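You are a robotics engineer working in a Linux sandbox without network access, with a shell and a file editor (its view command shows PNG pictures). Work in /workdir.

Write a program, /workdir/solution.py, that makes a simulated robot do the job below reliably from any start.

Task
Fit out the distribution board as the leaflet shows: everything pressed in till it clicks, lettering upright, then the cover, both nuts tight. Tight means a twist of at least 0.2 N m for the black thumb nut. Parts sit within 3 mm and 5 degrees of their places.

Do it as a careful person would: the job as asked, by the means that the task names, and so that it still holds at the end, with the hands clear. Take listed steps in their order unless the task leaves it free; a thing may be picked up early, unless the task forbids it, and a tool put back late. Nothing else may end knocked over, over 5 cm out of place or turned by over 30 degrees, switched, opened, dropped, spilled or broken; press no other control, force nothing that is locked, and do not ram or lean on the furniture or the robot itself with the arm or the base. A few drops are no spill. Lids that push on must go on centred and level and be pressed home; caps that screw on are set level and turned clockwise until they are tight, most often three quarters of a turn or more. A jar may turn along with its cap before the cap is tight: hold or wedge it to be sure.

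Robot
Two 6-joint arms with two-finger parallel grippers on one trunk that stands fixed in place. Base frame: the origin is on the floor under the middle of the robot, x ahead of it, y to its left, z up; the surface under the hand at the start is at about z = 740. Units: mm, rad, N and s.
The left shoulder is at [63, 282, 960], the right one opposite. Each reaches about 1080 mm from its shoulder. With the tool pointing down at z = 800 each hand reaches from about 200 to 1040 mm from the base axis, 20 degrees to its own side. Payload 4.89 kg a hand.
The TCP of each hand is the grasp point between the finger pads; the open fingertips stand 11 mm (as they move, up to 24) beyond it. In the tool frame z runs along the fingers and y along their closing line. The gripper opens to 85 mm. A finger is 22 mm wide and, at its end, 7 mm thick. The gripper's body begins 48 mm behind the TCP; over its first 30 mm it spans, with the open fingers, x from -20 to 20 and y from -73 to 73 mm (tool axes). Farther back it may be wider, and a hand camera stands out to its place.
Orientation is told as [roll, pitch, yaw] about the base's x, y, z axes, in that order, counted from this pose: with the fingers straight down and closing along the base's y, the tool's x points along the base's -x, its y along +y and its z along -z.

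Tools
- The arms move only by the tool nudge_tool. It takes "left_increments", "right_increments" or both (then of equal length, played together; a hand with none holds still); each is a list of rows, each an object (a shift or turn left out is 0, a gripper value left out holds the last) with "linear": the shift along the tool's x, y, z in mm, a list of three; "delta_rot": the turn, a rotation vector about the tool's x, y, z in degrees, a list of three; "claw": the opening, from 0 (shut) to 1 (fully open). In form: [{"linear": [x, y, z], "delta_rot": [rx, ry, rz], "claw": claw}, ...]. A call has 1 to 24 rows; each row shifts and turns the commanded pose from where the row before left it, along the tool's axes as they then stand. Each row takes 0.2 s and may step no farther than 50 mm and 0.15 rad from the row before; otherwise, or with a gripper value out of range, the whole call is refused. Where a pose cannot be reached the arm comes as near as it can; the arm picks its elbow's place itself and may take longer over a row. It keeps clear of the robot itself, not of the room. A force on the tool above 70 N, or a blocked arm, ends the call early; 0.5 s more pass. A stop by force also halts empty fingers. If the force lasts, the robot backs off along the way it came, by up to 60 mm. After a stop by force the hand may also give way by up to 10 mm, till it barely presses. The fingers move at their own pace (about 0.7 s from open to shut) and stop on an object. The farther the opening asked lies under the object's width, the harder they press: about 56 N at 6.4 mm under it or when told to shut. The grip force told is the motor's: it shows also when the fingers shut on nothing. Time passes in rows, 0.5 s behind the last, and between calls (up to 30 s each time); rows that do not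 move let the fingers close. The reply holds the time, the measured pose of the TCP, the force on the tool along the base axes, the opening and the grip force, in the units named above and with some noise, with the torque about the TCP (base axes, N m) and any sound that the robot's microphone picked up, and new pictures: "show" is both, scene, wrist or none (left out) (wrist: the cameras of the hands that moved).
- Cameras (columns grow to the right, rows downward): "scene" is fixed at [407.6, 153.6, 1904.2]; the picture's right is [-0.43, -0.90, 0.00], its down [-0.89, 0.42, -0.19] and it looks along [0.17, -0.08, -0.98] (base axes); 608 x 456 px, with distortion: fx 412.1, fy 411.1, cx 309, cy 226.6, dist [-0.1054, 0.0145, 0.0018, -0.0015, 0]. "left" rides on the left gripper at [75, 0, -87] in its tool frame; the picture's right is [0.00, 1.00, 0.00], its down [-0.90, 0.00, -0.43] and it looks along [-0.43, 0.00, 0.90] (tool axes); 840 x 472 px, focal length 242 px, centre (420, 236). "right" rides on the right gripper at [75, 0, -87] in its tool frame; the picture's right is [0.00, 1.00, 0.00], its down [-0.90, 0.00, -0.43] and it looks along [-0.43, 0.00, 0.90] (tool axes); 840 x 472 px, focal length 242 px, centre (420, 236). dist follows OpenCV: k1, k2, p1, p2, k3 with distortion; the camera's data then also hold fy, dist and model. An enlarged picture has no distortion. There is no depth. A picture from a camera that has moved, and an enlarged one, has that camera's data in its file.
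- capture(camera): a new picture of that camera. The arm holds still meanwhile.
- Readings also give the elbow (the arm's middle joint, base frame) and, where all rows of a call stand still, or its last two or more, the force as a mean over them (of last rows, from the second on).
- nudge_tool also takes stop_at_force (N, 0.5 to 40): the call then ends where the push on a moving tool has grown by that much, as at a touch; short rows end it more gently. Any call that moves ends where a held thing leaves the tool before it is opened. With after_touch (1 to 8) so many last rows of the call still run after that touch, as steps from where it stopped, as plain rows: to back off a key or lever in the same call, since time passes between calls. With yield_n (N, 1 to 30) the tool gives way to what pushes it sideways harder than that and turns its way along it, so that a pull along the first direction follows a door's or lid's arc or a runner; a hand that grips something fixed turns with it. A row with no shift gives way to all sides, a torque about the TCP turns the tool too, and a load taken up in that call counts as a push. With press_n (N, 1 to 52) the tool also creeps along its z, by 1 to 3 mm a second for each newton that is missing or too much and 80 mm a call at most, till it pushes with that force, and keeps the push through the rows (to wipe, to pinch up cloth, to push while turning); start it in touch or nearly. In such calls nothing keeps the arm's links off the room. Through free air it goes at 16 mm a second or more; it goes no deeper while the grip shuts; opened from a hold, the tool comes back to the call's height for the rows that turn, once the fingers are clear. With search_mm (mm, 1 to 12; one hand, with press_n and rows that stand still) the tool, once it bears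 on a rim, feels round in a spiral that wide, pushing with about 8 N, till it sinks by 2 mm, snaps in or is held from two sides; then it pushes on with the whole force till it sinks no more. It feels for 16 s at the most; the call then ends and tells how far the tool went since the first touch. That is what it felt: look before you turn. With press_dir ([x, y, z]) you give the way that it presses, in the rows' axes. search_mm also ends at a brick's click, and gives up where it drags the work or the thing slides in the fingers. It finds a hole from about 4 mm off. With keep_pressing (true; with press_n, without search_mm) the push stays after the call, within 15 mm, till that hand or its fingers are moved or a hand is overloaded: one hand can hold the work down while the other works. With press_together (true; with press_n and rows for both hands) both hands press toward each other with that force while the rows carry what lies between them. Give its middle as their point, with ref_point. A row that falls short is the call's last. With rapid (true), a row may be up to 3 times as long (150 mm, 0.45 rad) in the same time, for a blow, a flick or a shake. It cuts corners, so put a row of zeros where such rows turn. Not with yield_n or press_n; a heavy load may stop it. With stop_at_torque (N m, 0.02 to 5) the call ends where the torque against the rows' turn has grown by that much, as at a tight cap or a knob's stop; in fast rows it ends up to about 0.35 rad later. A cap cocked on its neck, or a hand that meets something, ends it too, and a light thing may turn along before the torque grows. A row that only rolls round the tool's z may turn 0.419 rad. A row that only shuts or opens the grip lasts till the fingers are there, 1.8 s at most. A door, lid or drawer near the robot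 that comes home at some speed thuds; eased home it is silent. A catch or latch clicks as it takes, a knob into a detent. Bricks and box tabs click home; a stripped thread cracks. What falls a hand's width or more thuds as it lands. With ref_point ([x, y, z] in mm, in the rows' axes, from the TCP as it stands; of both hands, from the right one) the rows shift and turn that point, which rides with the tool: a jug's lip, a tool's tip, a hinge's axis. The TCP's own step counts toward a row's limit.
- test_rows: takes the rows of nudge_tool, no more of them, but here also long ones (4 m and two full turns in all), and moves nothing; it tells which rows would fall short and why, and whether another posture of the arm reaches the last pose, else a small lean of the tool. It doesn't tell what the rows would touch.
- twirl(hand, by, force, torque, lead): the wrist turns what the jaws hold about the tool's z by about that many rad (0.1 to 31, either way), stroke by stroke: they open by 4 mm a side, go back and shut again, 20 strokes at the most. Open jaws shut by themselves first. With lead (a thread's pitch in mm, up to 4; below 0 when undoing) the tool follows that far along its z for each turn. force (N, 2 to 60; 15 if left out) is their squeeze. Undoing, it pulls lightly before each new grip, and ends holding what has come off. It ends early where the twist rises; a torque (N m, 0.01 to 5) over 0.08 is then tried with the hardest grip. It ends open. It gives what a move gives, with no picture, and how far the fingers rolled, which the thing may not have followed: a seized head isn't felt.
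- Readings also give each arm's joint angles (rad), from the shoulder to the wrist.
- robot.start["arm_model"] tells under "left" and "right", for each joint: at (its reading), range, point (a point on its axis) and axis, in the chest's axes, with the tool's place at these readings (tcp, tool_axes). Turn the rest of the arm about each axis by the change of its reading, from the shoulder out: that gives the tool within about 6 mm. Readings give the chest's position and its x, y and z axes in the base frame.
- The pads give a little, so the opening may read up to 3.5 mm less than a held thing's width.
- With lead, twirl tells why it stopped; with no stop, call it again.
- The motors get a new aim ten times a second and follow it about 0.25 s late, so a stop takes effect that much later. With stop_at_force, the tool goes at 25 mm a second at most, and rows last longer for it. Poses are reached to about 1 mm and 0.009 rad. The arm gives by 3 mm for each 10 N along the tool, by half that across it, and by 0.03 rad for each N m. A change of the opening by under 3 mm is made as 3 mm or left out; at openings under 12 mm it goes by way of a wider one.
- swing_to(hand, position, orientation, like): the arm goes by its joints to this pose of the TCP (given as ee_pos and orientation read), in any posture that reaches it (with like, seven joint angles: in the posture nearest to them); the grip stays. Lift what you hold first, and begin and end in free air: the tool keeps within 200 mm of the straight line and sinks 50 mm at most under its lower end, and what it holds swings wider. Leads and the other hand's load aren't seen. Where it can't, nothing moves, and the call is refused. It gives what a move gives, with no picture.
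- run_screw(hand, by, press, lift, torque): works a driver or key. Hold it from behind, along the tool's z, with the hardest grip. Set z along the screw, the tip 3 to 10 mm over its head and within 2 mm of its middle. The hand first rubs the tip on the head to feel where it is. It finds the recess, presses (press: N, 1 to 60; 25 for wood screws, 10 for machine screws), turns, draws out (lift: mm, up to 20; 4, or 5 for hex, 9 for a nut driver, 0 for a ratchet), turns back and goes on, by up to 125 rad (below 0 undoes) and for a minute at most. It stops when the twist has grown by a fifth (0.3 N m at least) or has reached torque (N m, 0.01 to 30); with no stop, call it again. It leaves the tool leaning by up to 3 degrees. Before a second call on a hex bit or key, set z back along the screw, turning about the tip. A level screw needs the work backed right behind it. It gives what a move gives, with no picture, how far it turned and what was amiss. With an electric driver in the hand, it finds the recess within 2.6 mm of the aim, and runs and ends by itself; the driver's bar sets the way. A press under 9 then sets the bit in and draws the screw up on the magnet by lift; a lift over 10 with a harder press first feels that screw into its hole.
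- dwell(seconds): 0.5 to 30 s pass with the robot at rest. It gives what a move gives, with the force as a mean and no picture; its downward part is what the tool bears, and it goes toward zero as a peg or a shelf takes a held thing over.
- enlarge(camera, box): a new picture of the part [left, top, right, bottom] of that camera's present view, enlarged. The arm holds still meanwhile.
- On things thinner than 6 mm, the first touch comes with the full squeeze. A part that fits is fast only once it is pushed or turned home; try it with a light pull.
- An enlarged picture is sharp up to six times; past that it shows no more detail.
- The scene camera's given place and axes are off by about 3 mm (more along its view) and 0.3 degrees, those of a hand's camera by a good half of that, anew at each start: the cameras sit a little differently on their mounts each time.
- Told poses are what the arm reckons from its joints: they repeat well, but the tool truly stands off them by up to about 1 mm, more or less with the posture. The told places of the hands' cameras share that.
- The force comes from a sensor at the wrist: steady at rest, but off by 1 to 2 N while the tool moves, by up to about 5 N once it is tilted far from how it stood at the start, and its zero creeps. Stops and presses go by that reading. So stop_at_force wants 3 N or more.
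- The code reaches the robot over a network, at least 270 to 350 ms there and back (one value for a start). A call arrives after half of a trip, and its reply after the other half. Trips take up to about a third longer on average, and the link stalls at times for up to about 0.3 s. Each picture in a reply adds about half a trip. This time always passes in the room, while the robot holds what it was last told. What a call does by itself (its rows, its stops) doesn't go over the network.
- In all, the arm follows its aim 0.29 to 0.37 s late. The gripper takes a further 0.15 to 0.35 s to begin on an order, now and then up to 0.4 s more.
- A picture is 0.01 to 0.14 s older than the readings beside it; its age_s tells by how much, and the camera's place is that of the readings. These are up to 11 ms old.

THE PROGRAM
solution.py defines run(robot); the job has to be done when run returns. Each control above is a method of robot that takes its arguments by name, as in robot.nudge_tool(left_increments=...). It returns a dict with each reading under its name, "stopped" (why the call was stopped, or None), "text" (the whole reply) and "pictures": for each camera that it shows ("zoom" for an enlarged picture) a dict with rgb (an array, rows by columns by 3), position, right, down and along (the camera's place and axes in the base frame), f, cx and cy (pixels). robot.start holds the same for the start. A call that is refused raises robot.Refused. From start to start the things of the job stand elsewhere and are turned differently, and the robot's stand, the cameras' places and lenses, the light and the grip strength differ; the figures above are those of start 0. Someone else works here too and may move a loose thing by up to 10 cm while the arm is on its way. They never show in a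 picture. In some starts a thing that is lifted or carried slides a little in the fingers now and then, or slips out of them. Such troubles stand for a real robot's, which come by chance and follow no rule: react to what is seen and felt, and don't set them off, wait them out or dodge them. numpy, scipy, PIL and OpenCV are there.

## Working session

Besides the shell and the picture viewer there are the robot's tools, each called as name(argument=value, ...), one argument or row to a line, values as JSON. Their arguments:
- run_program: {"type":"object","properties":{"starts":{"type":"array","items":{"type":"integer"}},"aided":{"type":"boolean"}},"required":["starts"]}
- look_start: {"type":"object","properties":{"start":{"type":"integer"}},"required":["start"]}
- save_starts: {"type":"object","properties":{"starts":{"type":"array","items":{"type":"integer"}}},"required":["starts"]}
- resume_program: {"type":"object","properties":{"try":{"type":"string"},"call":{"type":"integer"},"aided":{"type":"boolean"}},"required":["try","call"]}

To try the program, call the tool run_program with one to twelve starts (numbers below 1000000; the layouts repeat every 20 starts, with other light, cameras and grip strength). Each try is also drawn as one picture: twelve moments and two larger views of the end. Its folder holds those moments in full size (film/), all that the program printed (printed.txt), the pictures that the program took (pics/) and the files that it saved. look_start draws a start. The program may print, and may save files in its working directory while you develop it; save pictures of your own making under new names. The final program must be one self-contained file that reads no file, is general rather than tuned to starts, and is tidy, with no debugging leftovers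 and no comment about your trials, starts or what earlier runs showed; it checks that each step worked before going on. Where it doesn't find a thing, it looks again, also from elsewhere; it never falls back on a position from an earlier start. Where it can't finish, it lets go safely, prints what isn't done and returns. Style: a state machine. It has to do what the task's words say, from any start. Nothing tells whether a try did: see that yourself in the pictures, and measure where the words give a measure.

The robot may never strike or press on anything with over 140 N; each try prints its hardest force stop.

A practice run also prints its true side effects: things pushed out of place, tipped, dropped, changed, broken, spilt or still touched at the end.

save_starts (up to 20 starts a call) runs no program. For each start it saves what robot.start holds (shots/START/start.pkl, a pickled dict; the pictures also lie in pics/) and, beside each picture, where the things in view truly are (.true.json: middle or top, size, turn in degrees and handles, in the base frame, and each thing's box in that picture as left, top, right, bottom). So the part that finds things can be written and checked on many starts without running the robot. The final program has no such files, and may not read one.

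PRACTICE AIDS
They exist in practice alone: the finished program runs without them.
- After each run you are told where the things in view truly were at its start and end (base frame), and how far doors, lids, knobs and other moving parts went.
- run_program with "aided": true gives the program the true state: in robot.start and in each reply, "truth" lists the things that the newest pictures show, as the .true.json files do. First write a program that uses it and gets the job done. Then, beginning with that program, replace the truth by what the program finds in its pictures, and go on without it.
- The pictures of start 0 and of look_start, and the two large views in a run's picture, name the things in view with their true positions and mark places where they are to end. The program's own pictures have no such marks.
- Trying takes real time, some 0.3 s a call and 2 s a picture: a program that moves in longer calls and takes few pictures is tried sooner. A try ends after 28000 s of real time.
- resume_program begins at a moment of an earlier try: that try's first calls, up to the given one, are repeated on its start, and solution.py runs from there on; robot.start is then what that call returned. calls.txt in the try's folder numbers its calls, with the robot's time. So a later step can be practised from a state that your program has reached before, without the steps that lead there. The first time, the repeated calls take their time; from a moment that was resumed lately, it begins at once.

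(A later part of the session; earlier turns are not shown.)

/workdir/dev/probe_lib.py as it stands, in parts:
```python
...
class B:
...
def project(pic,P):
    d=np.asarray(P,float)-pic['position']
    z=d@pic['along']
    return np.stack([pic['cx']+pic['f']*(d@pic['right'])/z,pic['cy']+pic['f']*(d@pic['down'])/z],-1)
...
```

View /workdir/pics/m.png

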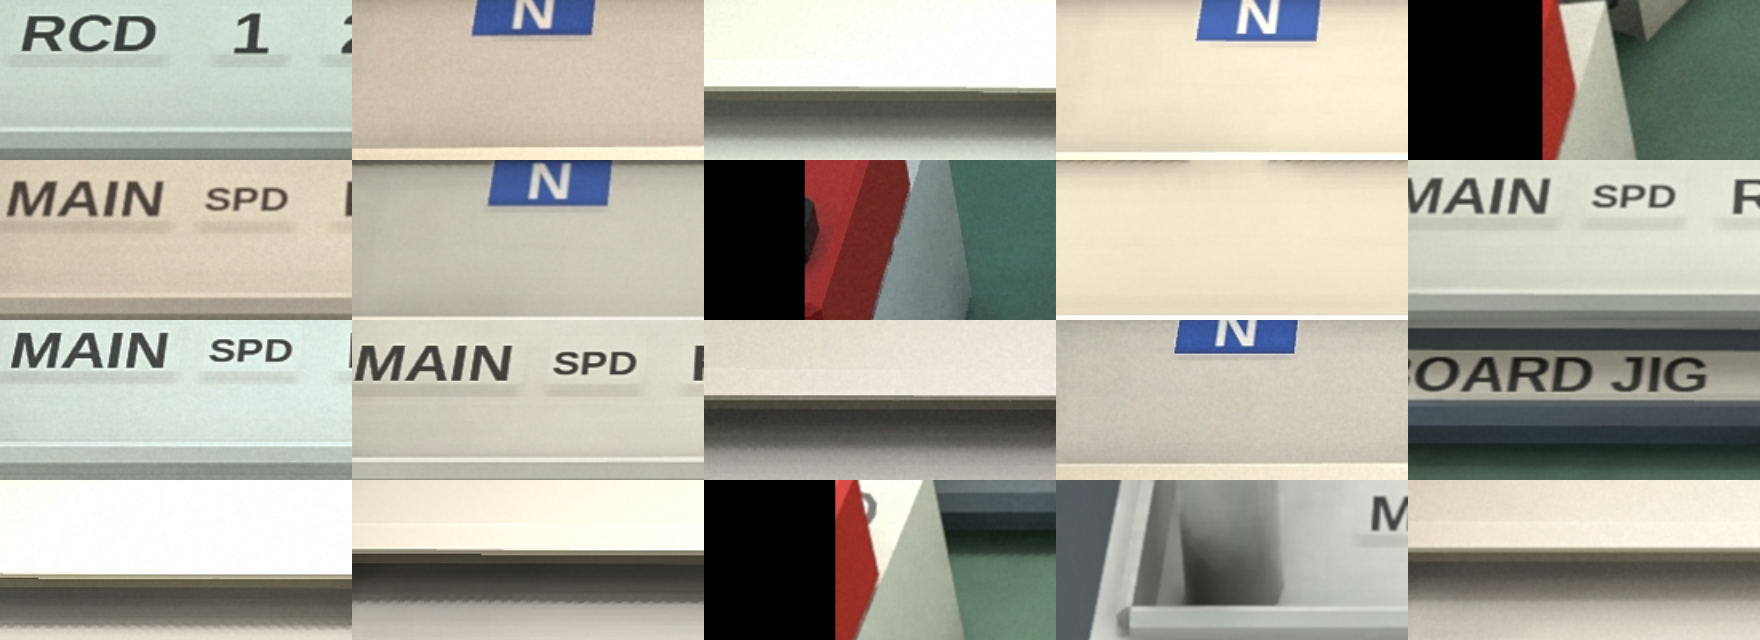

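View /workdir/pics/m2.png

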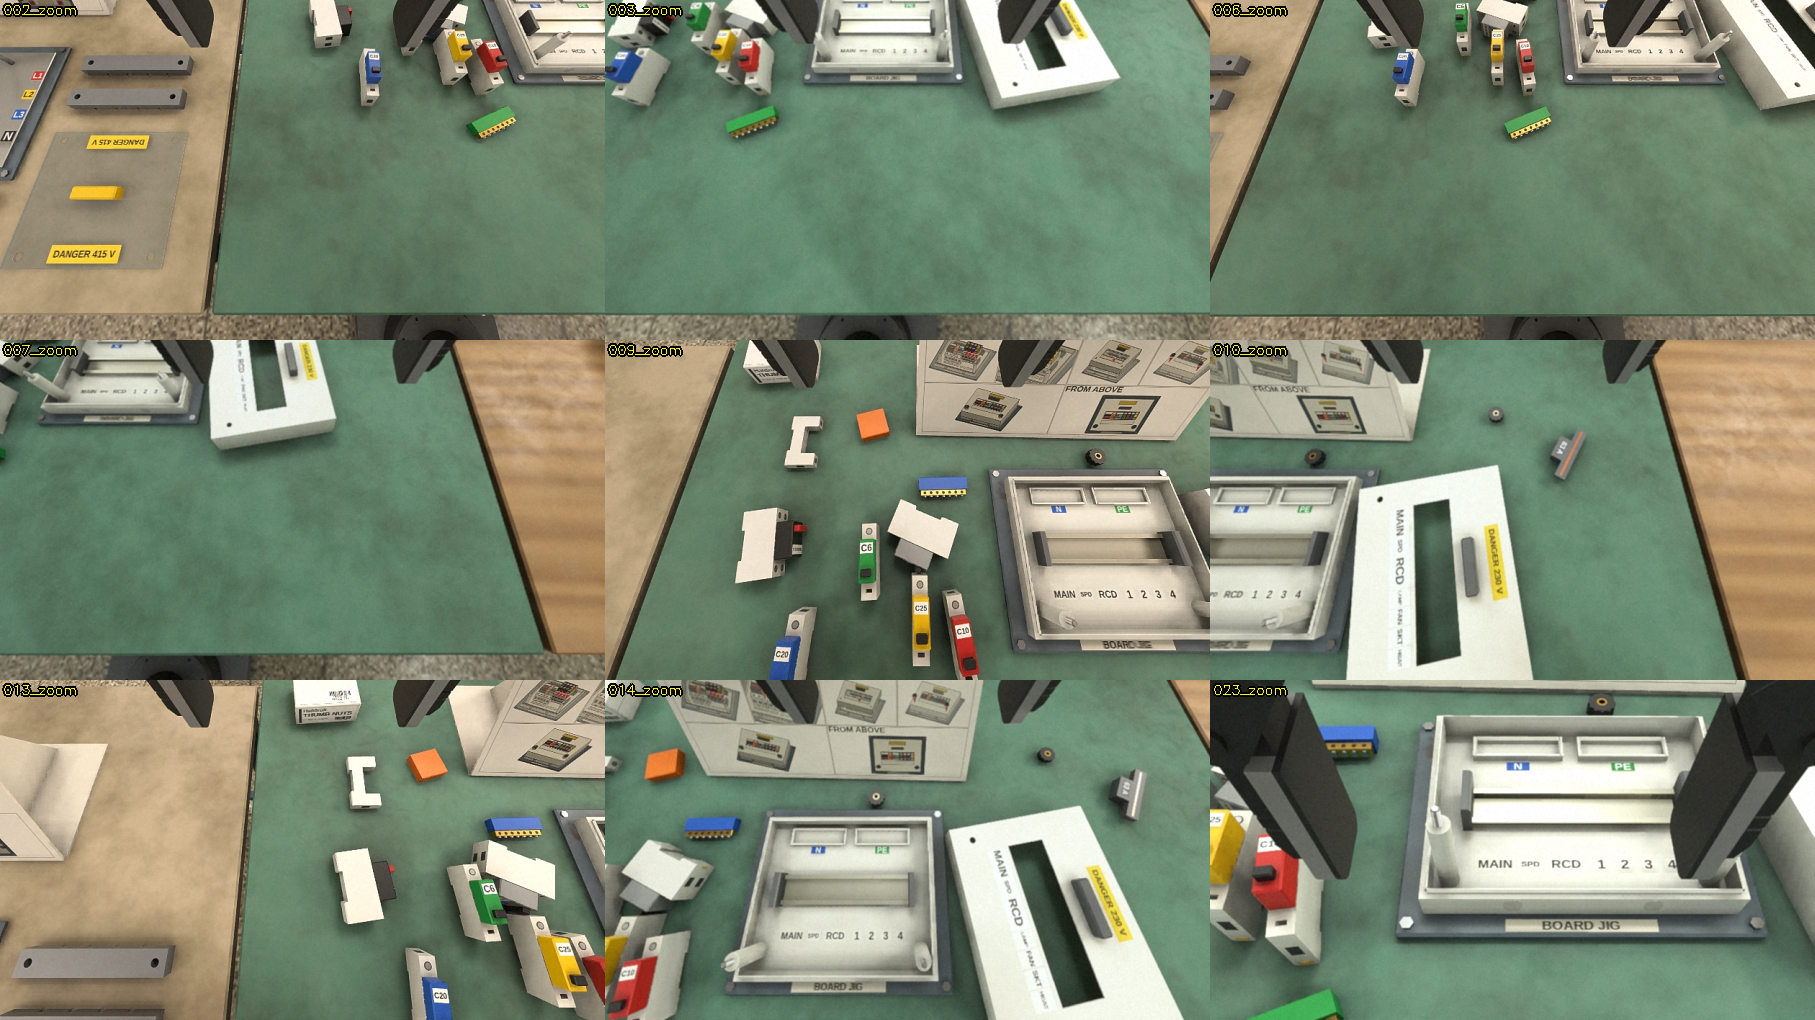

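```bash
mkdir -p /workdir/src; cd /workdir/src; cat > 10_geometry.py <<'E'
import itertools
from dataclasses import dataclass, field

import cv2
import numpy as np
from scipy.spatial import ConvexHull
from scipy.spatial.transform import Rotation

# ------------------------------------------------------------------ geometry

X, Y, Z = np.eye(3)


def unit(v):
    v = np.asarray(v, float)
    return v / np.maximum(np.linalg.norm(v, axis=-1, keepdims=True), 1e-12)


def turn(axis, degrees):
    return Rotation.from_rotvec(unit(axis) * np.radians(degrees)).as_matrix()


def rotvec(R):
    return Rotation.from_matrix(R).as_rotvec()


def pose(position=(0, 0, 0), R=np.eye(3)):
    T = np.eye(4)
    T[:3, :3], T[:3, 3] = R, position
    return T


def inverse(T):
    return pose(-T[:3, :3].T @ T[:3, 3], T[:3, :3].T)


def carry(T, points):
    return np.asarray(points, float) @ T[:3, :3].T + T[:3, 3]


def shifted(T, shift):
    return pose(T[:3, 3] + shift, T[:3, :3])


def nudged(T, step, pivot):
    """T shifted by step[:3] and turned by the rotation vector step[3:] about pivot."""
    R = Rotation.from_rotvec(step[3:]).as_matrix()
    return pose(pivot + step[:3] + R @ (T[:3, 3] - pivot), R @ T[:3, :3])


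def apart(A, B):
    """Distance (mm) and angle (degrees) between two poses."""
    return np.linalg.norm(A[:3, 3] - B[:3, 3]), np.degrees(np.linalg.norm(rotvec(A[:3, :3].T @ B[:3, :3])))


def angle(a, b):
    return np.degrees(np.arccos(np.clip(unit(a) @ unit(b), -1, 1)))


def aligning(a, b):
    """The shortest rotation that takes direction a to direction b."""
    axis = np.cross(a, b)
    if np.linalg.norm(axis) < 1e-9:
        axis = np.cross(a, X if abs(unit(a)[0]) < 0.9 else Y)
    return turn(axis, angle(a, b))


def heading(R):
    return np.degrees(np.arctan2(R[1, 0], R[0, 0]))

E
cat > 20_shapes.py <<'E'

# -------------------------------------------------------------------- shapes

MAT, WHITE, GREY, BLACK, SLATE, BLUE, GREEN, RED, YELLOW, ORANGE, METAL = range(11)
NOTHING = -1


class Solid:
    """A convex body of one colour. A print is a thin one that lies on another's face."""

    def __init__(self, points, colour, is_print=False):
        self.points, self.colour, self.is_print = np.array(points, float), colour, is_print
        planes = ConvexHull(self.points).equations
        _, first = np.unique(planes.round(4) + 0.0, axis=0, return_index=True)
        self.planes = planes[first]
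        on = np.abs(self.points @ self.planes[:, :3].T + self.planes[:, 3]) < 1e-3
        self.faces = [np.nonzero(column)[0] for column in on.T]
        shared = on.astype(int) @ on.T
        self.edges = [(a, b) for a, b in zip(*np.nonzero(np.triu(shared, 1) >= 2))
                      if not is_print or max(a, b) < len(points) // 2]


def span(v):
    return (-v, v) if np.isscalar(v) else v


def corners(x, y, z):
    return list(itertools.product(span(x), span(y), span(z)))


def box(x, y, z, colour, bevel=0.0):
    """x, y and z are ranges, or half sizes about zero."""
    points = np.array(corners(x, y, z), float)
    if bevel:
        inward = np.sign(points.mean(0) - points) * bevel
        points = np.vstack([points + inward * (1 - axis) for axis in np.eye(3)])
    return Solid(points, colour)


def ring(x, y, z, radius, sides=16):
    a = np.arange(sides) * 2 * np.pi / sides
    return [(x + radius * c, y + radius * s, z) for c, s in zip(np.cos(a), np.sin(a))]


def drum(x, y, z, radius, colour, sides=16):
    return Solid(ring(x, y, z[0], radius, sides) + ring(x, y, z[1], radius, sides), colour)


def printed(outline, normal, colour):
    outline = np.array(outline, float)
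    return Solid(np.vstack([outline + 0.1 * normal, outline - 0.1 * normal]), colour, True)


def patch(x, y, z, colour):
    return printed(corners(x, y, [z]), Z, colour)


def spot(x, y, z, radius, colour):
    return printed(ring(x, y, z, radius, 12), Z, colour)


def end_patch(x, y, z, colour):
    return printed(corners(x, [y], z), Y * np.sign(y), colour)


class Shape:
    """Solids in one frame, with points along their edges and over their faces."""

    def __init__(self, solids):
        self.solids = solids
        self.planes = np.vstack([s.planes for s in solids])
        self.starts = np.cumsum([0] + [len(s.planes) for s in solids[:-1]])
        self.colours = np.array([s.colour for s in solids] + [NOTHING])
        self.points = np.vstack([s.points for s in solids])
        self.low, self.high = self.points.min(0), self.points.max(0)
        self.centre = (self.low + self.high) / 2
        self.radius = np.linalg.norm(self.points - self.centre, axis=1).max()
        self.edge_points, self.edge_dirs = self.along_edges(np.clip(self.radius / 22, 1.0, 6.0))
        self.face_points, self.face_normals, self.face_colours, self.face_areas = self.over_faces()

    def depth_inside(self, points):
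        """For each point and solid: how far the point lies inside it."""
        return -np.maximum.reduceat(points @ self.planes[:, :3].T + self.planes[:, 3], self.starts, axis=1)

    def along_edges(self, step):
        points, dirs = [], []
        for s in self.solids:
            for a, b in s.edges:
                line = s.points[b] - s.points[a]
                n = max(1, round(np.linalg.norm(line) / step))
                points.append(s.points[a] + np.outer((np.arange(n) + 0.5) / n, line))
                dirs.append(np.tile(unit(line), (n, 1)))
        points, dirs = np.vstack(points), np.vstack(dirs)
        keep = self.depth_inside(points).max(1) < 0.15
        return points[keep], dirs[keep]

    def over_faces(self):
        step = self.radius / 6
        rows = []
        for s in self.solids:
            for plane, face in zip(s.planes, s.faces):
                n, rim = plane[:3], s.points[face]
                axes = aligning(Z, n)[:, :2]
                flat = (rim - rim.mean(0)) @ axes
                low, size = flat.min(0), np.ptp(flat, axis=0)
                if size.min() < 2.2:
                    continue
                counts = np.maximum(1, np.round(size / step)).astype(int)
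                for cell in np.ndindex(*counts):
                    p = rim.mean(0) + axes @ (low + (np.array(cell) + 0.5) / counts * size)
                    if (s.planes[:, :3] @ p + s.planes[:, 3]).max() < 1e-3:
                        rows.append([*p, *n, s.colour, np.prod(size / counts)])
        rows = np.array(rows)
        rows = rows[self.depth_inside(rows[:, :3] + 0.03 * rows[:, 3:6]).max(1) < 0]
        return rows[:, :3], rows[:, 3:6], rows[:, 6].astype(int), rows[:, 7]

    def cast(self, T, eye, rays):
        """Where rays from eye first meet the shape at pose T: distance, colour and normal."""
        eye, rays = carry(inverse(T), eye), rays @ T[:3, :3]
        reach = np.full(len(rays), np.inf)
        solid, normal = np.full(len(rays), -1), np.zeros((len(rays), 3))
        near = np.linalg.norm(np.cross(rays, self.centre - eye), axis=1) < self.radius
        if near.any():
            slope = (rays[near] @ self.planes[:, :3].T).astype(np.float32)
            slope[np.abs(slope) < 1e-9] = 1e-9
            t = -(self.planes[:, :3] @ eye + self.planes[:, 3]).astype(np.float32) / slope
            entering = np.where(slope < 0, t, -np.inf)
            enter = np.maximum.reduceat(entering, self.starts, axis=1)
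            leave = np.minimum.reduceat(np.where(slope > 0, t, np.inf), self.starts, axis=1)
            enter[(enter > leave) | (enter < 0)] = np.inf
            reach[near] = enter.min(1)
            solid[near] = np.where(np.isfinite(reach[near]), enter.argmin(1), -1)
            normal[near] = self.planes[(entering == reach[near, None]).argmax(1), :3]
        return reach, self.colours[solid], normal @ T[:3, :3].T

E
cat > 30_view.py <<'E'

# ------------------------------------------------------------------ pictures

class View:
    """A picture with its camera. hidden lists (shape, pose) of things that may stand in the way."""

    def __init__(self, picture, camera, hidden=()):
        self.rgb = picture["rgb"]
        self.camera, self.eye = camera, camera[:3, 3]
        self.f, self.middle = picture["f"], np.array([picture["cx"], picture["cy"]]) - PIXEL_ORIGIN
        self.size = np.array(self.rgb.shape[1::-1])
        self.hidden = list(hidden)
        self.blurs, self._odds = {}, None

    def project(self, points):
        local = (points - self.eye) @ self.camera[:3, :3]
        return self.middle + self.f * local[..., :2] / np.maximum(local[..., 2:], 1.0)

    def rays(self, pixels):
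        local = np.column_stack([(pixels - self.middle) / self.f, np.ones(len(pixels))])
        return unit(local @ self.camera[:3, :3].T)

    def holds(self, pixels, margin=0):
        return ((pixels >= margin) & (pixels <= self.size - 1 - margin)).all(-1)

    def scale(self, point):
        """Pixels a millimetre at this point."""
        return self.f / max((point - self.eye) @ self.camera[:3, 2], 1.0)

    def blurred(self, sigma):
        if sigma not in self.blurs:
            self.blurs[sigma] = cv2.GaussianBlur(self.rgb.astype(np.float32), (0, 0), sigma)
        return self.blurs[sigma]

    def cast(self, things, pixels):
        rays = self.rays(pixels)
        reach, colour, normal = np.full(len(rays), np.inf), np.full(len(rays), NOTHING), np.zeros((len(rays), 3))
        for shape, T in things:
            r, c, n = shape.cast(T, self.eye, rays)
            first = r < reach
            reach[first], colour[first], normal[first] = r[first], c[first], n[first]
        return reach, colour, normal


PIXEL_ORIGIN = 0.5


def sample(image, pixels):
    flat = pixels.reshape(len(pixels), -1, 2).astype(np.float32)
    return cv2.remap(image, flat, None, cv2.INTER_LINEAR, borderMode=cv2.BORDER_REPLICATE).reshape(
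        pixels.shape[:-1] + image.shape[2:])


def camera_of(picture):
    axes = np.column_stack([picture["right"], picture["down"], picture["along"]])
    return pose(picture["position"], Rotation.from_matrix(axes).as_matrix())


@dataclass
class Outline:
    """The points of a shape's edges that one view should show."""
    view: View
    index: np.ndarray
    points: np.ndarray
    dirs: np.ndarray
    strong: np.ndarray
    sides: np.ndarray

    def place(self, T):
        """The points in the room, in the picture, and the edges' normals in the picture."""
        points = carry(T, self.points)
        pixels = self.view.project(points)
        along = unit(self.view.project(points + 0.1 * self.dirs @ T[:3, :3].T) - pixels)
        return points, pixels, along[:, ::-1] * (1, -1)


def outline(view, shape, T, others=()):
    index = np.nonzero(view.holds(view.project(carry(T, shape.edge_points)), 4))[0]
    found = Outline(view, index, shape.edge_points[index], shape.edge_dirs[index], None, None)
    points, pixels, normals = found.place(T)
    reach = np.linalg.norm(points - view.eye, axis=1)
    pixel = 1 / view.scale(carry(T, shape.centre))
    aside = normals * max(0.4, 0.15 / pixel)
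    (r0, c0, n0), (r1, c1, n1) = (view.cast([(shape, T)], pixels + s * aside) for s in (-1, 1))
    slack = 1.0 + 2 * pixel
    nearest = np.minimum(r0, r1)
    step = np.maximum(r0, r1) > nearest + slack + 1.0
    strong = c0 != c1
    keep = (np.abs(nearest - reach) < slack) & (strong | step | ((n0 * n1).sum(1) < 0.5))
    keep &= np.linalg.norm(np.cross(found.dirs @ T[:3, :3].T, unit(points - view.eye)), axis=1) > 0.25
    blockers = view.hidden + list(others)
    for side in (-1, 1):
        if blockers and keep.any():
            keep[keep] = view.cast(blockers, (pixels + side * 2.5 * normals)[keep])[0] > reach[keep] - 1.0
    return Outline(view, index[keep], found.points[keep], found.dirs[keep], strong[keep],
                   np.column_stack([c0, c1])[keep])


def find_edges(line, T, window):
    """Searches window mm to both sides of each point: the offsets (px) of the edges and their weights."""
    view = line.view
    points, pixels, normals = line.place(T)
    reach = max(window * view.scale(points.mean(0)), 2.0)
    pace = max(0.5, reach / 10)
    steps = np.arange(-np.ceil(reach / pace) - 2, np.ceil(reach / pace) + 3) * pace
    sigma = 0.8 if pace < 1.2 else 1.5 if pace < 2.5 else 3.0
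    grid = pixels[:, None] + steps[None, :, None] * normals[:, None]
    along = normals[:, None, ::-1] * (1, -1) * 2 * sigma
    profile = sum(sample(view.blurred(sigma), grid + k * along) for k in (-1, 0, 1)) / 3
    slope = np.linalg.norm(profile[:, 2:] - profile[:, :-2], axis=2) / (2 * pace) * max(sigma, pace)
    steps = steps[1:-1]
    peak = (slope[:, 1:-1] >= slope[:, :-2]) & (slope[:, 1:-1] > slope[:, 2:])
    merit = np.sqrt(slope[:, 1:-1]) * np.exp(-0.5 * (steps[1:-1] / reach) ** 2) * peak
    best, rows = merit.argmax(1) + 1, np.arange(len(pixels))
    a, b, c = slope[rows, best - 1], slope[rows, best], slope[rows, best + 1]
    offset = steps[best] + pace * np.clip(0.5 * (a - c) / np.minimum(a - 2 * b + c, -1e-6), -0.5, 0.5)
    weight = np.clip((b - 2.0) / 6.0, 0, 1) * peak.any(1) * np.where(line.strong, 1.0, 0.5)
    return offset, weight


def edge_slopes(view, points, normals, pivot):
    """How the edge points move across their edges (px) with a shift and a turn about pivot."""
    R = view.camera[:3, :3]
    local = (points - view.eye) @ R
    depth = local[:, 2:]
    across = np.column_stack([normals, -(normals * local[:, :2] / depth).sum(1)]) * view.f / depth @ R.T
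    return np.hstack([across, np.cross(points - pivot, across)])


def slack(shift, degrees, R=np.eye(3)):
    """How firmly a pose is known: spreads of the shifts and turns along the axes R, as an information matrix."""
    spread = np.concatenate([np.broadcast_to(shift, 3), np.radians(np.broadcast_to(degrees, 3))])
    axes = np.kron(np.eye(2), R)
    return axes @ np.diag(spread ** -2.0) @ axes.T


@dataclass
class Fit:
    T: np.ndarray
    quality: float
    count: int
    spread: np.ndarray = None


def fit(shape, T, views, prior, windows=(3.0, 1.5, 0.8), others=()):
    """Moves the pose T until the shape's edges lie on those in the views."""
    pivot, moved = carry(T, shape.centre), np.zeros(6)
    hessian, lines = prior, []
    for window in windows:
        lines = [line for line in (outline(v, shape, T, others) for v in views) if len(line.points) > 5]
        if not lines:
            return Fit(T, 0.0, 0)
        for _ in range(2):
            rows = []
            for line in lines:
                offset, weight = find_edges(line, T, window)
                points, _, normals = line.place(T)
                noise = np.hypot(0.35, 0.25 * window * line.view.scale(pivot))
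                rows.append(np.column_stack([edge_slopes(line.view, points, normals, pivot + moved[:3]) / noise,
                                             offset / noise, weight]))
            rows = np.vstack(rows)
            J, offset, weight = rows[:, :6], rows[:, 6], rows[:, 7]
            step = np.zeros(6)
            for width in (3.0, 2.0, 1.5, 1.0, 1.0):
                w = 0.25 * weight / (1 + ((offset - J @ step) / width) ** 2) ** 2
                hessian = J.T * w @ J + prior
                step = np.linalg.solve(hessian, J.T @ (w * offset) - prior @ moved)
            T = nudged(T, step, pivot + moved[:3])
            moved += step
    good = total = 0
    for line in lines:
        offset, weight = find_edges(line, T, 1.0)
        near = np.abs(offset) < np.hypot(0.8, 0.4 * line.view.scale(pivot))
        good += (np.where(line.strong, 1.0, 0.3) * near * (weight > 0.15)).sum()
        total += np.where(line.strong, 1.0, 0.3).sum()
    return Fit(T, good / total, int(total), np.sqrt(np.diag(np.linalg.inv(hessian))))

E
cd ../dev; cat > devlib.py <<'E'
import glob,json,os,pickle,sys,time
import cv2,numpy as np
def loadsrc(g,upto=99):
    for f in sorted(glob.glob('/workdir/src/[0-9]*.py')):
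        if int(os.path.basename(f)[:2])<=upto: exec(compile(open(f).read(),f,'exec'),g)
def loadpic(f):
    p=json.load(open(f[:-4]+'.json')); p={k:(np.array(v) if isinstance(v,list) else v) for k,v in p.items()}
    p['rgb']=cv2.imread(f)[:,:,::-1].copy(); p['file']=f; return p
def zooms(d): return [loadpic(f) for f in sorted(glob.glob(d+'/pics/*zoom.png'))]
def truth(i):
    seen={}
    for c in ['scene','left','right']:
        for t in json.load(open(f'/workdir/shots/{i}/pics/000_{c}.true.json'))['things']:
            seen[(t['name'],tuple(t['centre']))]=t
    return list(seen.values())
def draw(g,view,things,im=None,k=1,col=(255,0,255)):
    if im is None: im=cv2.resize(view.rgb[:,:,::-1],None,fx=k,fy=k,interpolation=cv2.INTER_CUBIC)
    for j,(sh,T) in enumerate(things):
        l=g['outline'](view,sh,T,[t for i,t in enumerate(things) if i!=j])
        if len(l.points)==0: continue
        for p,s in zip(l.place(T)[1],l.strong):
            q=((p+0.5)*k-0.5)*16
            cv2.circle(im,(int(q[0]),int(q[1])),16,col if s else (0,255,255),-1,cv2.LINE_AA,4)
    return im
def montage(ims,cols,out,sc=1):
    if sc!=1: ims=[cv2.resize(i,None,fx=sc,fy=sc,interpolation=cv2.INTER_AREA) for i in ims]
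    h=max(i.shape[0] for i in ims);w=max(i.shape[1] for i in ims)
    M=np.zeros((-(-len(ims)//cols)*h,cols*w,3),np.uint8)
    for k,i in enumerate(ims): M[k//cols*h:k//cols*h+i.shape[0],k%cols*w:k%cols*w+i.shape[1]]=i
    cv2.imwrite(out,M)
np.set_printoptions(suppress=True,precision=2,linewidth=170)
E
cat > tri.py <<'E'
# triangulate hand-picked board points
from devlib import *; loadsrc(globals(),30)
P=zooms('../runs/004_start0')[-3:]+zooms('../runs/002_start0')[-1:]
V=[View(p,camera_of(p)) for p in P]
off=[(0,0),(924,0),(0,519),(924,519)]
def tri(name,*obs):
    A=np.zeros((3,3));b=np.zeros(3)
    for k,u,v in obs:
        px=np.array([[839-(u-off[k][0])/1.1,471-(v-off[k][1])/1.1]])
        d=V[k].rays(px)[0];M=np.eye(3)-np.outer(d,d);A+=M;b+=M@V[k].eye
    p=np.linalg.solve(A,b);print(name,p,' board:',np.array([-(p[1]),p[0]-685,p[2]-740]))
tri('jig front right top',(0,692,426),(1,1668,437),(3,1679,980))
tri('jig front left top',(0,192,426),(1,1050,435),(3,1108,979))
tri('jig back right',(0,692,13),(3,1694,590))
tri('rim back right',(0,671,29),(1,1551,110),(2,355,609),(3,1655,594))
tri('rim back left',(1,1184,109),(2,117,898),(3,1246,593))
tri('tray front right',(0,673,403),(1,1629,377),(3,1631,941))
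tri('lip front right',(1,1620,363),(3,1616,926))
tri('stud right',(0,678,371),(1,1614,238),(2,606,591),(3,1559,846))
tri('stud left',(0,194,372),(1,1097,236),(2,483,930),(3,1084,847))
tri('post right top',(0,668,364),(1,1604,262),(2,602,613))
tri('stop right front outer top',(0,624,256),(1,1543,237),(3,1581,794))
tri('stop right back inner top',(0,612,174),(1,1515,181),(2,439,652),(3,1577,706))
tri('stop left front outer',(0,257,257),(1,1183,235),(3,1221,790))
tri('rail back left',(0,283,183),(1,1217,203),(3,1275,723))
tri('rail front left',(0,283,252),(1,1206,254),(3,1257,787))
tri('pocket N back left',(0,278,63),(1,1233,136),(3,1303,624))
tri('pocket N front right',(0,429,109),(1,1357,161),(3,1437,662))
tri('pocket PE front right',(0,603,108),(1,1506,162),(3,1597,662))
tri('N label',(0,356,123),(1,1291,174),(2,289,830),(3,1366,674))
tri('PE label',(0,528,123),(1,1442,174),(2,369,710),(3,1527,674))
tri('label 1',(0,476,317),(1,1398,316),(2,524,791),(3,1443,856))
tri('label 4',(0,579,317),(1,1509,317),(2,551,722))
tri('jig label fl',(0,339,421),(1,1232,430),(3,1271,975))
tri('jig label br',(1,1484,408),(3,1506,953))
E
python3 tri.py
```

```text
jig front right top [ 595.73 -124.78  743.94]  board: [124.78 -89.27   3.94]
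jig front left top [595.93 144.95 747.64]  board: [-144.95  -89.07    7.64]
jig back right [ 815.93 -122.41  746.29]  board: [122.41 130.93   6.29]
rim back right [ 798.11 -103.51  769.91]  board: [103.51 113.11  29.91]
rim back left [792.96 121.66 775.47]  board: [-121.66  107.96   35.47]
tray front right [ 612.4  -105.26  766.43]  board: [105.26 -72.6   26.43]
lip front right [616.57 -99.8  773.4 ]  board: [ 99.8  -68.43  33.4 ]
stud right [640.05 -85.74 826.96]  board: [ 85.74 -44.95  86.96]
stud left [639.73 107.47 827.9 ]  board: [-107.47  -45.27   87.9 ]
post right top [640.44 -86.48 813.37]  board: [ 86.48 -44.56  73.37]
stop right front outer top [683.31 -77.56 776.29]  board: [77.56 -1.69 36.29]
stop right back inner top [725.47 -70.64 777.82]  board: [70.64 40.47 37.82]
stop left front outer [684.06  99.4  776.89]  board: [-99.4   -0.94  36.89]
rail back left [723.03  92.33 762.44]  board: [-92.33  38.03  22.44]
rail front left [688.07  92.62 760.35]  board: [-92.62   3.07  20.35]
pocket N back left [784.54  94.86 760.55]  board: [-94.86  99.54  20.55]
pocket N front right [761.76  16.86 758.78]  board: [-16.86  76.76  18.78]
pocket PE front right [761.92 -72.36 758.38]  board: [72.36 76.92 18.38]
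N label [755.62  56.01 754.79]  board: [-56.01  70.62  14.79]
PE label [755.38 -33.82 755.38]  board: [33.82 70.38 15.38]
label 1 [653.95  -6.56 754.55]  board: [  6.56 -31.05  14.55]
label 4 [654.11 -60.61 754.41]  board: [ 60.61 -30.89  14.41]
jig label fl [598.07  66.54 748.53]  board: [-66.54 -86.93   8.53]
jig label br [606.97 -44.   751.74]  board: [ 44.   -78.03  11.74]
```

```bash
cd /workdir/dev; cat > bundle.py <<'E'
from devlib import *; loadsrc(globals(),30)
class PShape(Shape):
    def along_edges(self,step):
        step=min(step,3.0)
        rec=[];base=0
        for s in self.solids:
            for a,b in s.edges:
                n=max(1,round(np.linalg.norm(s.points[b]-s.points[a])/step))
                rec+=[(base+a,base+b,(i+.5)/n) for i in range(n)]
            base+=len(s.points)
        rec=np.array(rec);self.a,self.b,self.t=rec[:,0].astype(int),rec[:,1].astype(int),rec[:,2:]
        P=self.at(self.points);keep=self.depth_inside(P).max(1)<0.15
        self.a,self.b,self.t=self.a[keep],self.b[keep],self.t[keep]
        return P[keep],unit(self.points[self.b]-self.points[self.a])
    def at(self,pts): return pts[self.a]*(1-self.t)+pts[self.b]*self.t
def bundle(build,d,obs,fixed=(),windows=(2.5,1.5,1,0.7,0.5,0.5),sd=1.0,camsd=(1.5,0.2),name='m',show=6,cols=2,sc=1):
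    """obs: list of [view,T]; every view has its own pose of the shape"""
    d=dict(d);d0=dict(d);keys=[k for k in d if k not in fixed];nk=len(keys)
    T0=[o[1] for o in obs]
    for o in obs:
        sh=PShape(build(d)); o[1]=fit(sh,o[1],[o[0]],slack(3,1.5),(4,2.5,1.5)).T
    for win in windows:
        sh=PShape(build(d))
        D=[]
        for k in keys:
            e=dict(d);e[k]+=0.01;D.append((sh.at(np.vstack([s.points for s in build(e)]))-sh.edge_points)/0.01)
        n=nk+6*len(obs);Js=[];rs=[];ws=[]
        for i,(v,T) in enumerate(obs):
            l=outline(v,sh,T);off,w=find_edges(l,T,win);pts,_,nr=l.place(T)
            J6=edge_slopes(v,pts,nr,carry(T,sh.centre));J=np.zeros((len(off),n));J[:,nk+6*i:nk+6*i+6]=J6
            for j in range(nk): J[:,j]=(J6[:,:3]*(D[j][l.index]@T[:3,:3].T)).sum(1)
            s=np.hypot(0.35,0.25*win*v.scale(T[:3,3]));Js.append(J/s);rs.append(off/s);ws.append(w)
        J=np.vstack(Js);r=np.concatenate(rs);w0=np.concatenate(ws)
        Pm=np.zeros((n,n));m=np.zeros(n)
        Pm[:nk,:nk]=np.eye(nk)/sd**2;m[:nk]=[d[k]-d0[k] for k in keys]
        for i,(v,T) in enumerate(obs):
            s=slice(nk+6*i,nk+6*i+6);Pm[s,s]=slack(*camsd)
            m[s]=np.r_[carry(T,sh.centre)-carry(T0[i],sh.centre),rotvec(T[:3,:3]@T0[i][:3,:3].T)]
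        x=np.zeros(n)
        for wd in(3,2,1.5,1,1,1):
            w=0.25*w0/(1+((r-J@x)/wd)**2)**2;H=J.T*w@J+Pm;x=np.linalg.solve(H,J.T@(w*r)-Pm@m)
        for j,k in enumerate(keys): d[k]+=x[j]
        for i,o in enumerate(obs): o[1]=nudged(o[1],x[nk+6*i:nk+6*i+6],carry(o[1],sh.centre))
    S=np.sqrt(np.diag(np.linalg.inv(H)))
    print(name,', '.join(f'{k}={d[k]:.2f}({S[j]:.2f})' for j,k in enumerate(keys)))
    sh=PShape(build(d))
    print('  view offsets',' '.join(str(np.round(o[1][:3,3]-T0[i][:3,3],1)) for i,o in enumerate(obs[:8])))
    montage([draw(globals(),v,[(sh,T)]) for v,T in obs[:show]],cols,f'/workdir/pics/{name}.png',sc)
    return d
def mk(p): return View(p,camera_of(p))
E
cat > meas1.py <<'E'
from bundle import *
def foot(w,s,d):
    c,g,L=d['c'],d['g'],d['L']
    return Solid([(x,s*y,z) for x,y,z in corners(w-c,(g+c,L),[0])+corners(w,(g,L),(c,d['gz']))],WHITE)
def body(d,w,top,poles):
    L=d['L']
    S=[foot(w,-1,d),foot(w,1,d),box(w,L,(d['gz'],top),WHITE)]
    for x in poles:
        for s in(-1,1): S.append(end_patch((x-d['hw'],x+d['hw']),s*L,(d['h0'],d['h1']),BLACK))
    S.append(end_patch(d['tw'],-L,(d['t0'],d['t1']),YELLOW))
    return S
D=dict(L=41,c=1.5,g=17.8,gz=5.5,hw=4.5,h0=17,h1=29,tw=5,t0=2,t1=6)
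def breaker(d):
    w=d['w'];H=d['H'];N=d['N']
    return body(d,w,H,[0])+[box(d['nw'],d['ny'],(H-1,N),BLUE,0.9),box(d['gw'],(d['g0'],d['g1']),(N-1,d['gt']),BLACK,0.9),
      patch(d['lw'],(d['l0'],d['l1']),N,WHITE),patch(d['sw'],(d['s0'],d['s1']),H,BLACK),spot(0,d['sy'],H,d['sr'],GREY)]
def main(d):
    w=d['w'];H=d['H'];N=d['N']
    return body(d,w,H,[-9,9])+[box(d['nw'],d['ny'],(H-1,N),BLACK,0.9),box(d['gw'],(d['g0'],d['g1']),(N-1,d['gt']),RED,0.9),
      patch(d['lw'],(d['l0'],d['l1']),N,WHITE)]+[spot(x,s*d['sy'],H,d['sr'],GREY) for x in(-9,9) for s in(-1,1)]
def base(d):
    w=d['w'];H=d['H'];u=d['u'];c=d['uc']
    return body(d,w,d['F'],[0])+[Solid([(x,s*y,z) for x,y,z in corners(w,(u,d['L']),(d['F'],H-c))+corners(w,(u+c,d['L']),[H])],WHITE) for s in(-1,1)]
Pz=zooms('../runs/004_start0')
def place(c,yaw,R,ctr): 
    R=turn(Z,yaw)@R; return pose(np.array(c)-R@np.array(ctr),R)
def auto(build,d,c,yaw,Rs,ctr,views):
    sh=Shape(build(d));best=None
    for R in Rs:
        for k in range(4):
            f=fit(sh,place(c,yaw+90*k,R,ctr),views,slack(2,1),(3,1.5))
            if best is None or f.quality>best.quality: best=f
    print('q',best.quality,best.T[:3,3]); return [[v,best.T] for v in views]
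if __name__=='__main__':
    d=dict(D,w=8.8,H=44,N=66,nw=8.8,ny=22.5,gw=5.5,g0=-14,g1=-6,gt=73,lw=7.4,l0=7.5,l1=19,sw=3.6,s0=-34,s1=-30,sy=32,sr=4)
    bundle(breaker,d,auto(breaker,d,[500,229,776.5],-87,[np.eye(3)],[0,0,36.5],[mk(p) for p in Pz[4:8]]),['L'],name='breaker')
    side=[turn(Y,90),turn(Y,-90)]
    d=dict(D,w=17.8,H=44,N=66,nw=17.8,ny=22.5,gw=14,g0=-16,g1=-8,gt=73,lw=16,l0=8,l1=19,sy=32,sr=4)
    bundle(main,d,auto(main,d,[744,237,758],101,side,[0,0,36.5],[mk(p) for p in Pz[8:12]]),['L'],name='main')
    d=dict(D,w=8.8,H=44,F=20,u=23,uc=2)
    bundle(base,d,auto(base,d,[689,441,749],-146,side,[0,0,22],[mk(p) for p in Pz[12:16]]),['L'],name='base')
    montage([cv2.imread(f'../pics/{n}.png') for n in('breaker','main','base')],1,'../pics/m.png',0.7)
E
time python3 meas1.py
```

```text
q 0.7195477753464624 [500.36 229.45 741.77]
breaker c=1.81(0.36), g=17.70(0.14), gz=5.22(0.36), hw=4.48(0.13), h0=16.63(0.82), h1=28.66(0.41), tw=5.28(0.82), t0=2.00(1.00), t1=5.91(0.79), w=8.84(0.03), H=44.20(0.34), N=65.96(0.35), nw=8.81(0.03), ny=22.38(0.04), gw=5.78(0.06), g0=-15.93(0.09), g1=-7.99(0.08), gt=72.92(0.36), lw=7.35(0.06), l0=7.59(0.08), l1=18.72(0.09), sw=3.59(0.08), s0=-33.88(0.09), s1=-30.04(0.10), sy=31.97(0.09), sr=4.23(0.05)
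  view offsets [ 1.9  0.4 -1.2] [0.1 0.1 0.8] [-0.3  0.1 -0.4] [ 1.2 -0.6 -0.8]
q 0.6684788517994998 [751.45 201.8  760.01]
main c=1.55(0.13), g=17.68(0.10), gz=4.99(0.08), hw=4.61(0.09), h0=16.01(0.13), h1=28.05(0.13), tw=5.05(0.39), t0=1.03(0.15), t1=4.65(0.16), w=17.80(0.05), H=44.04(0.08), N=65.93(0.10), nw=17.71(0.07), ny=22.41(0.04), gw=14.80(0.16), g0=-15.96(0.16), g1=-7.91(0.08), gt=72.95(0.12), lw=16.15(0.19), l0=7.52(0.08), l1=18.66(0.09), sy=31.96(0.07), sr=4.26(0.05)
  view offsets [ 1.1  0.5 -1.1] [ 0.3  0.1 -0.5] [-0.6  0.2 -0.6] [ 0.9 -0.8 -0.7]
q 0.5644048664241815 [670.9  429.35 751.29]
base c=1.44(0.12), g=17.73(0.08), gz=4.94(0.07), hw=4.60(0.10), h0=16.01(0.14), h1=28.06(0.14), tw=5.19(0.20), t0=1.03(0.14), t1=4.64(0.15), w=8.78(0.04), H=44.02(0.08), F=22.06(0.07), u=22.60(0.04), uc=1.24(0.13)
  view offsets [ 1.2  0.4 -1.7] [ 0.3  0.3 -0.7] [-0.7  0.2 -0.8] [ 0.7 -0.7 -0.8]
real	0m4.207s
user	0m5.832s
sys	0m0.219s
```

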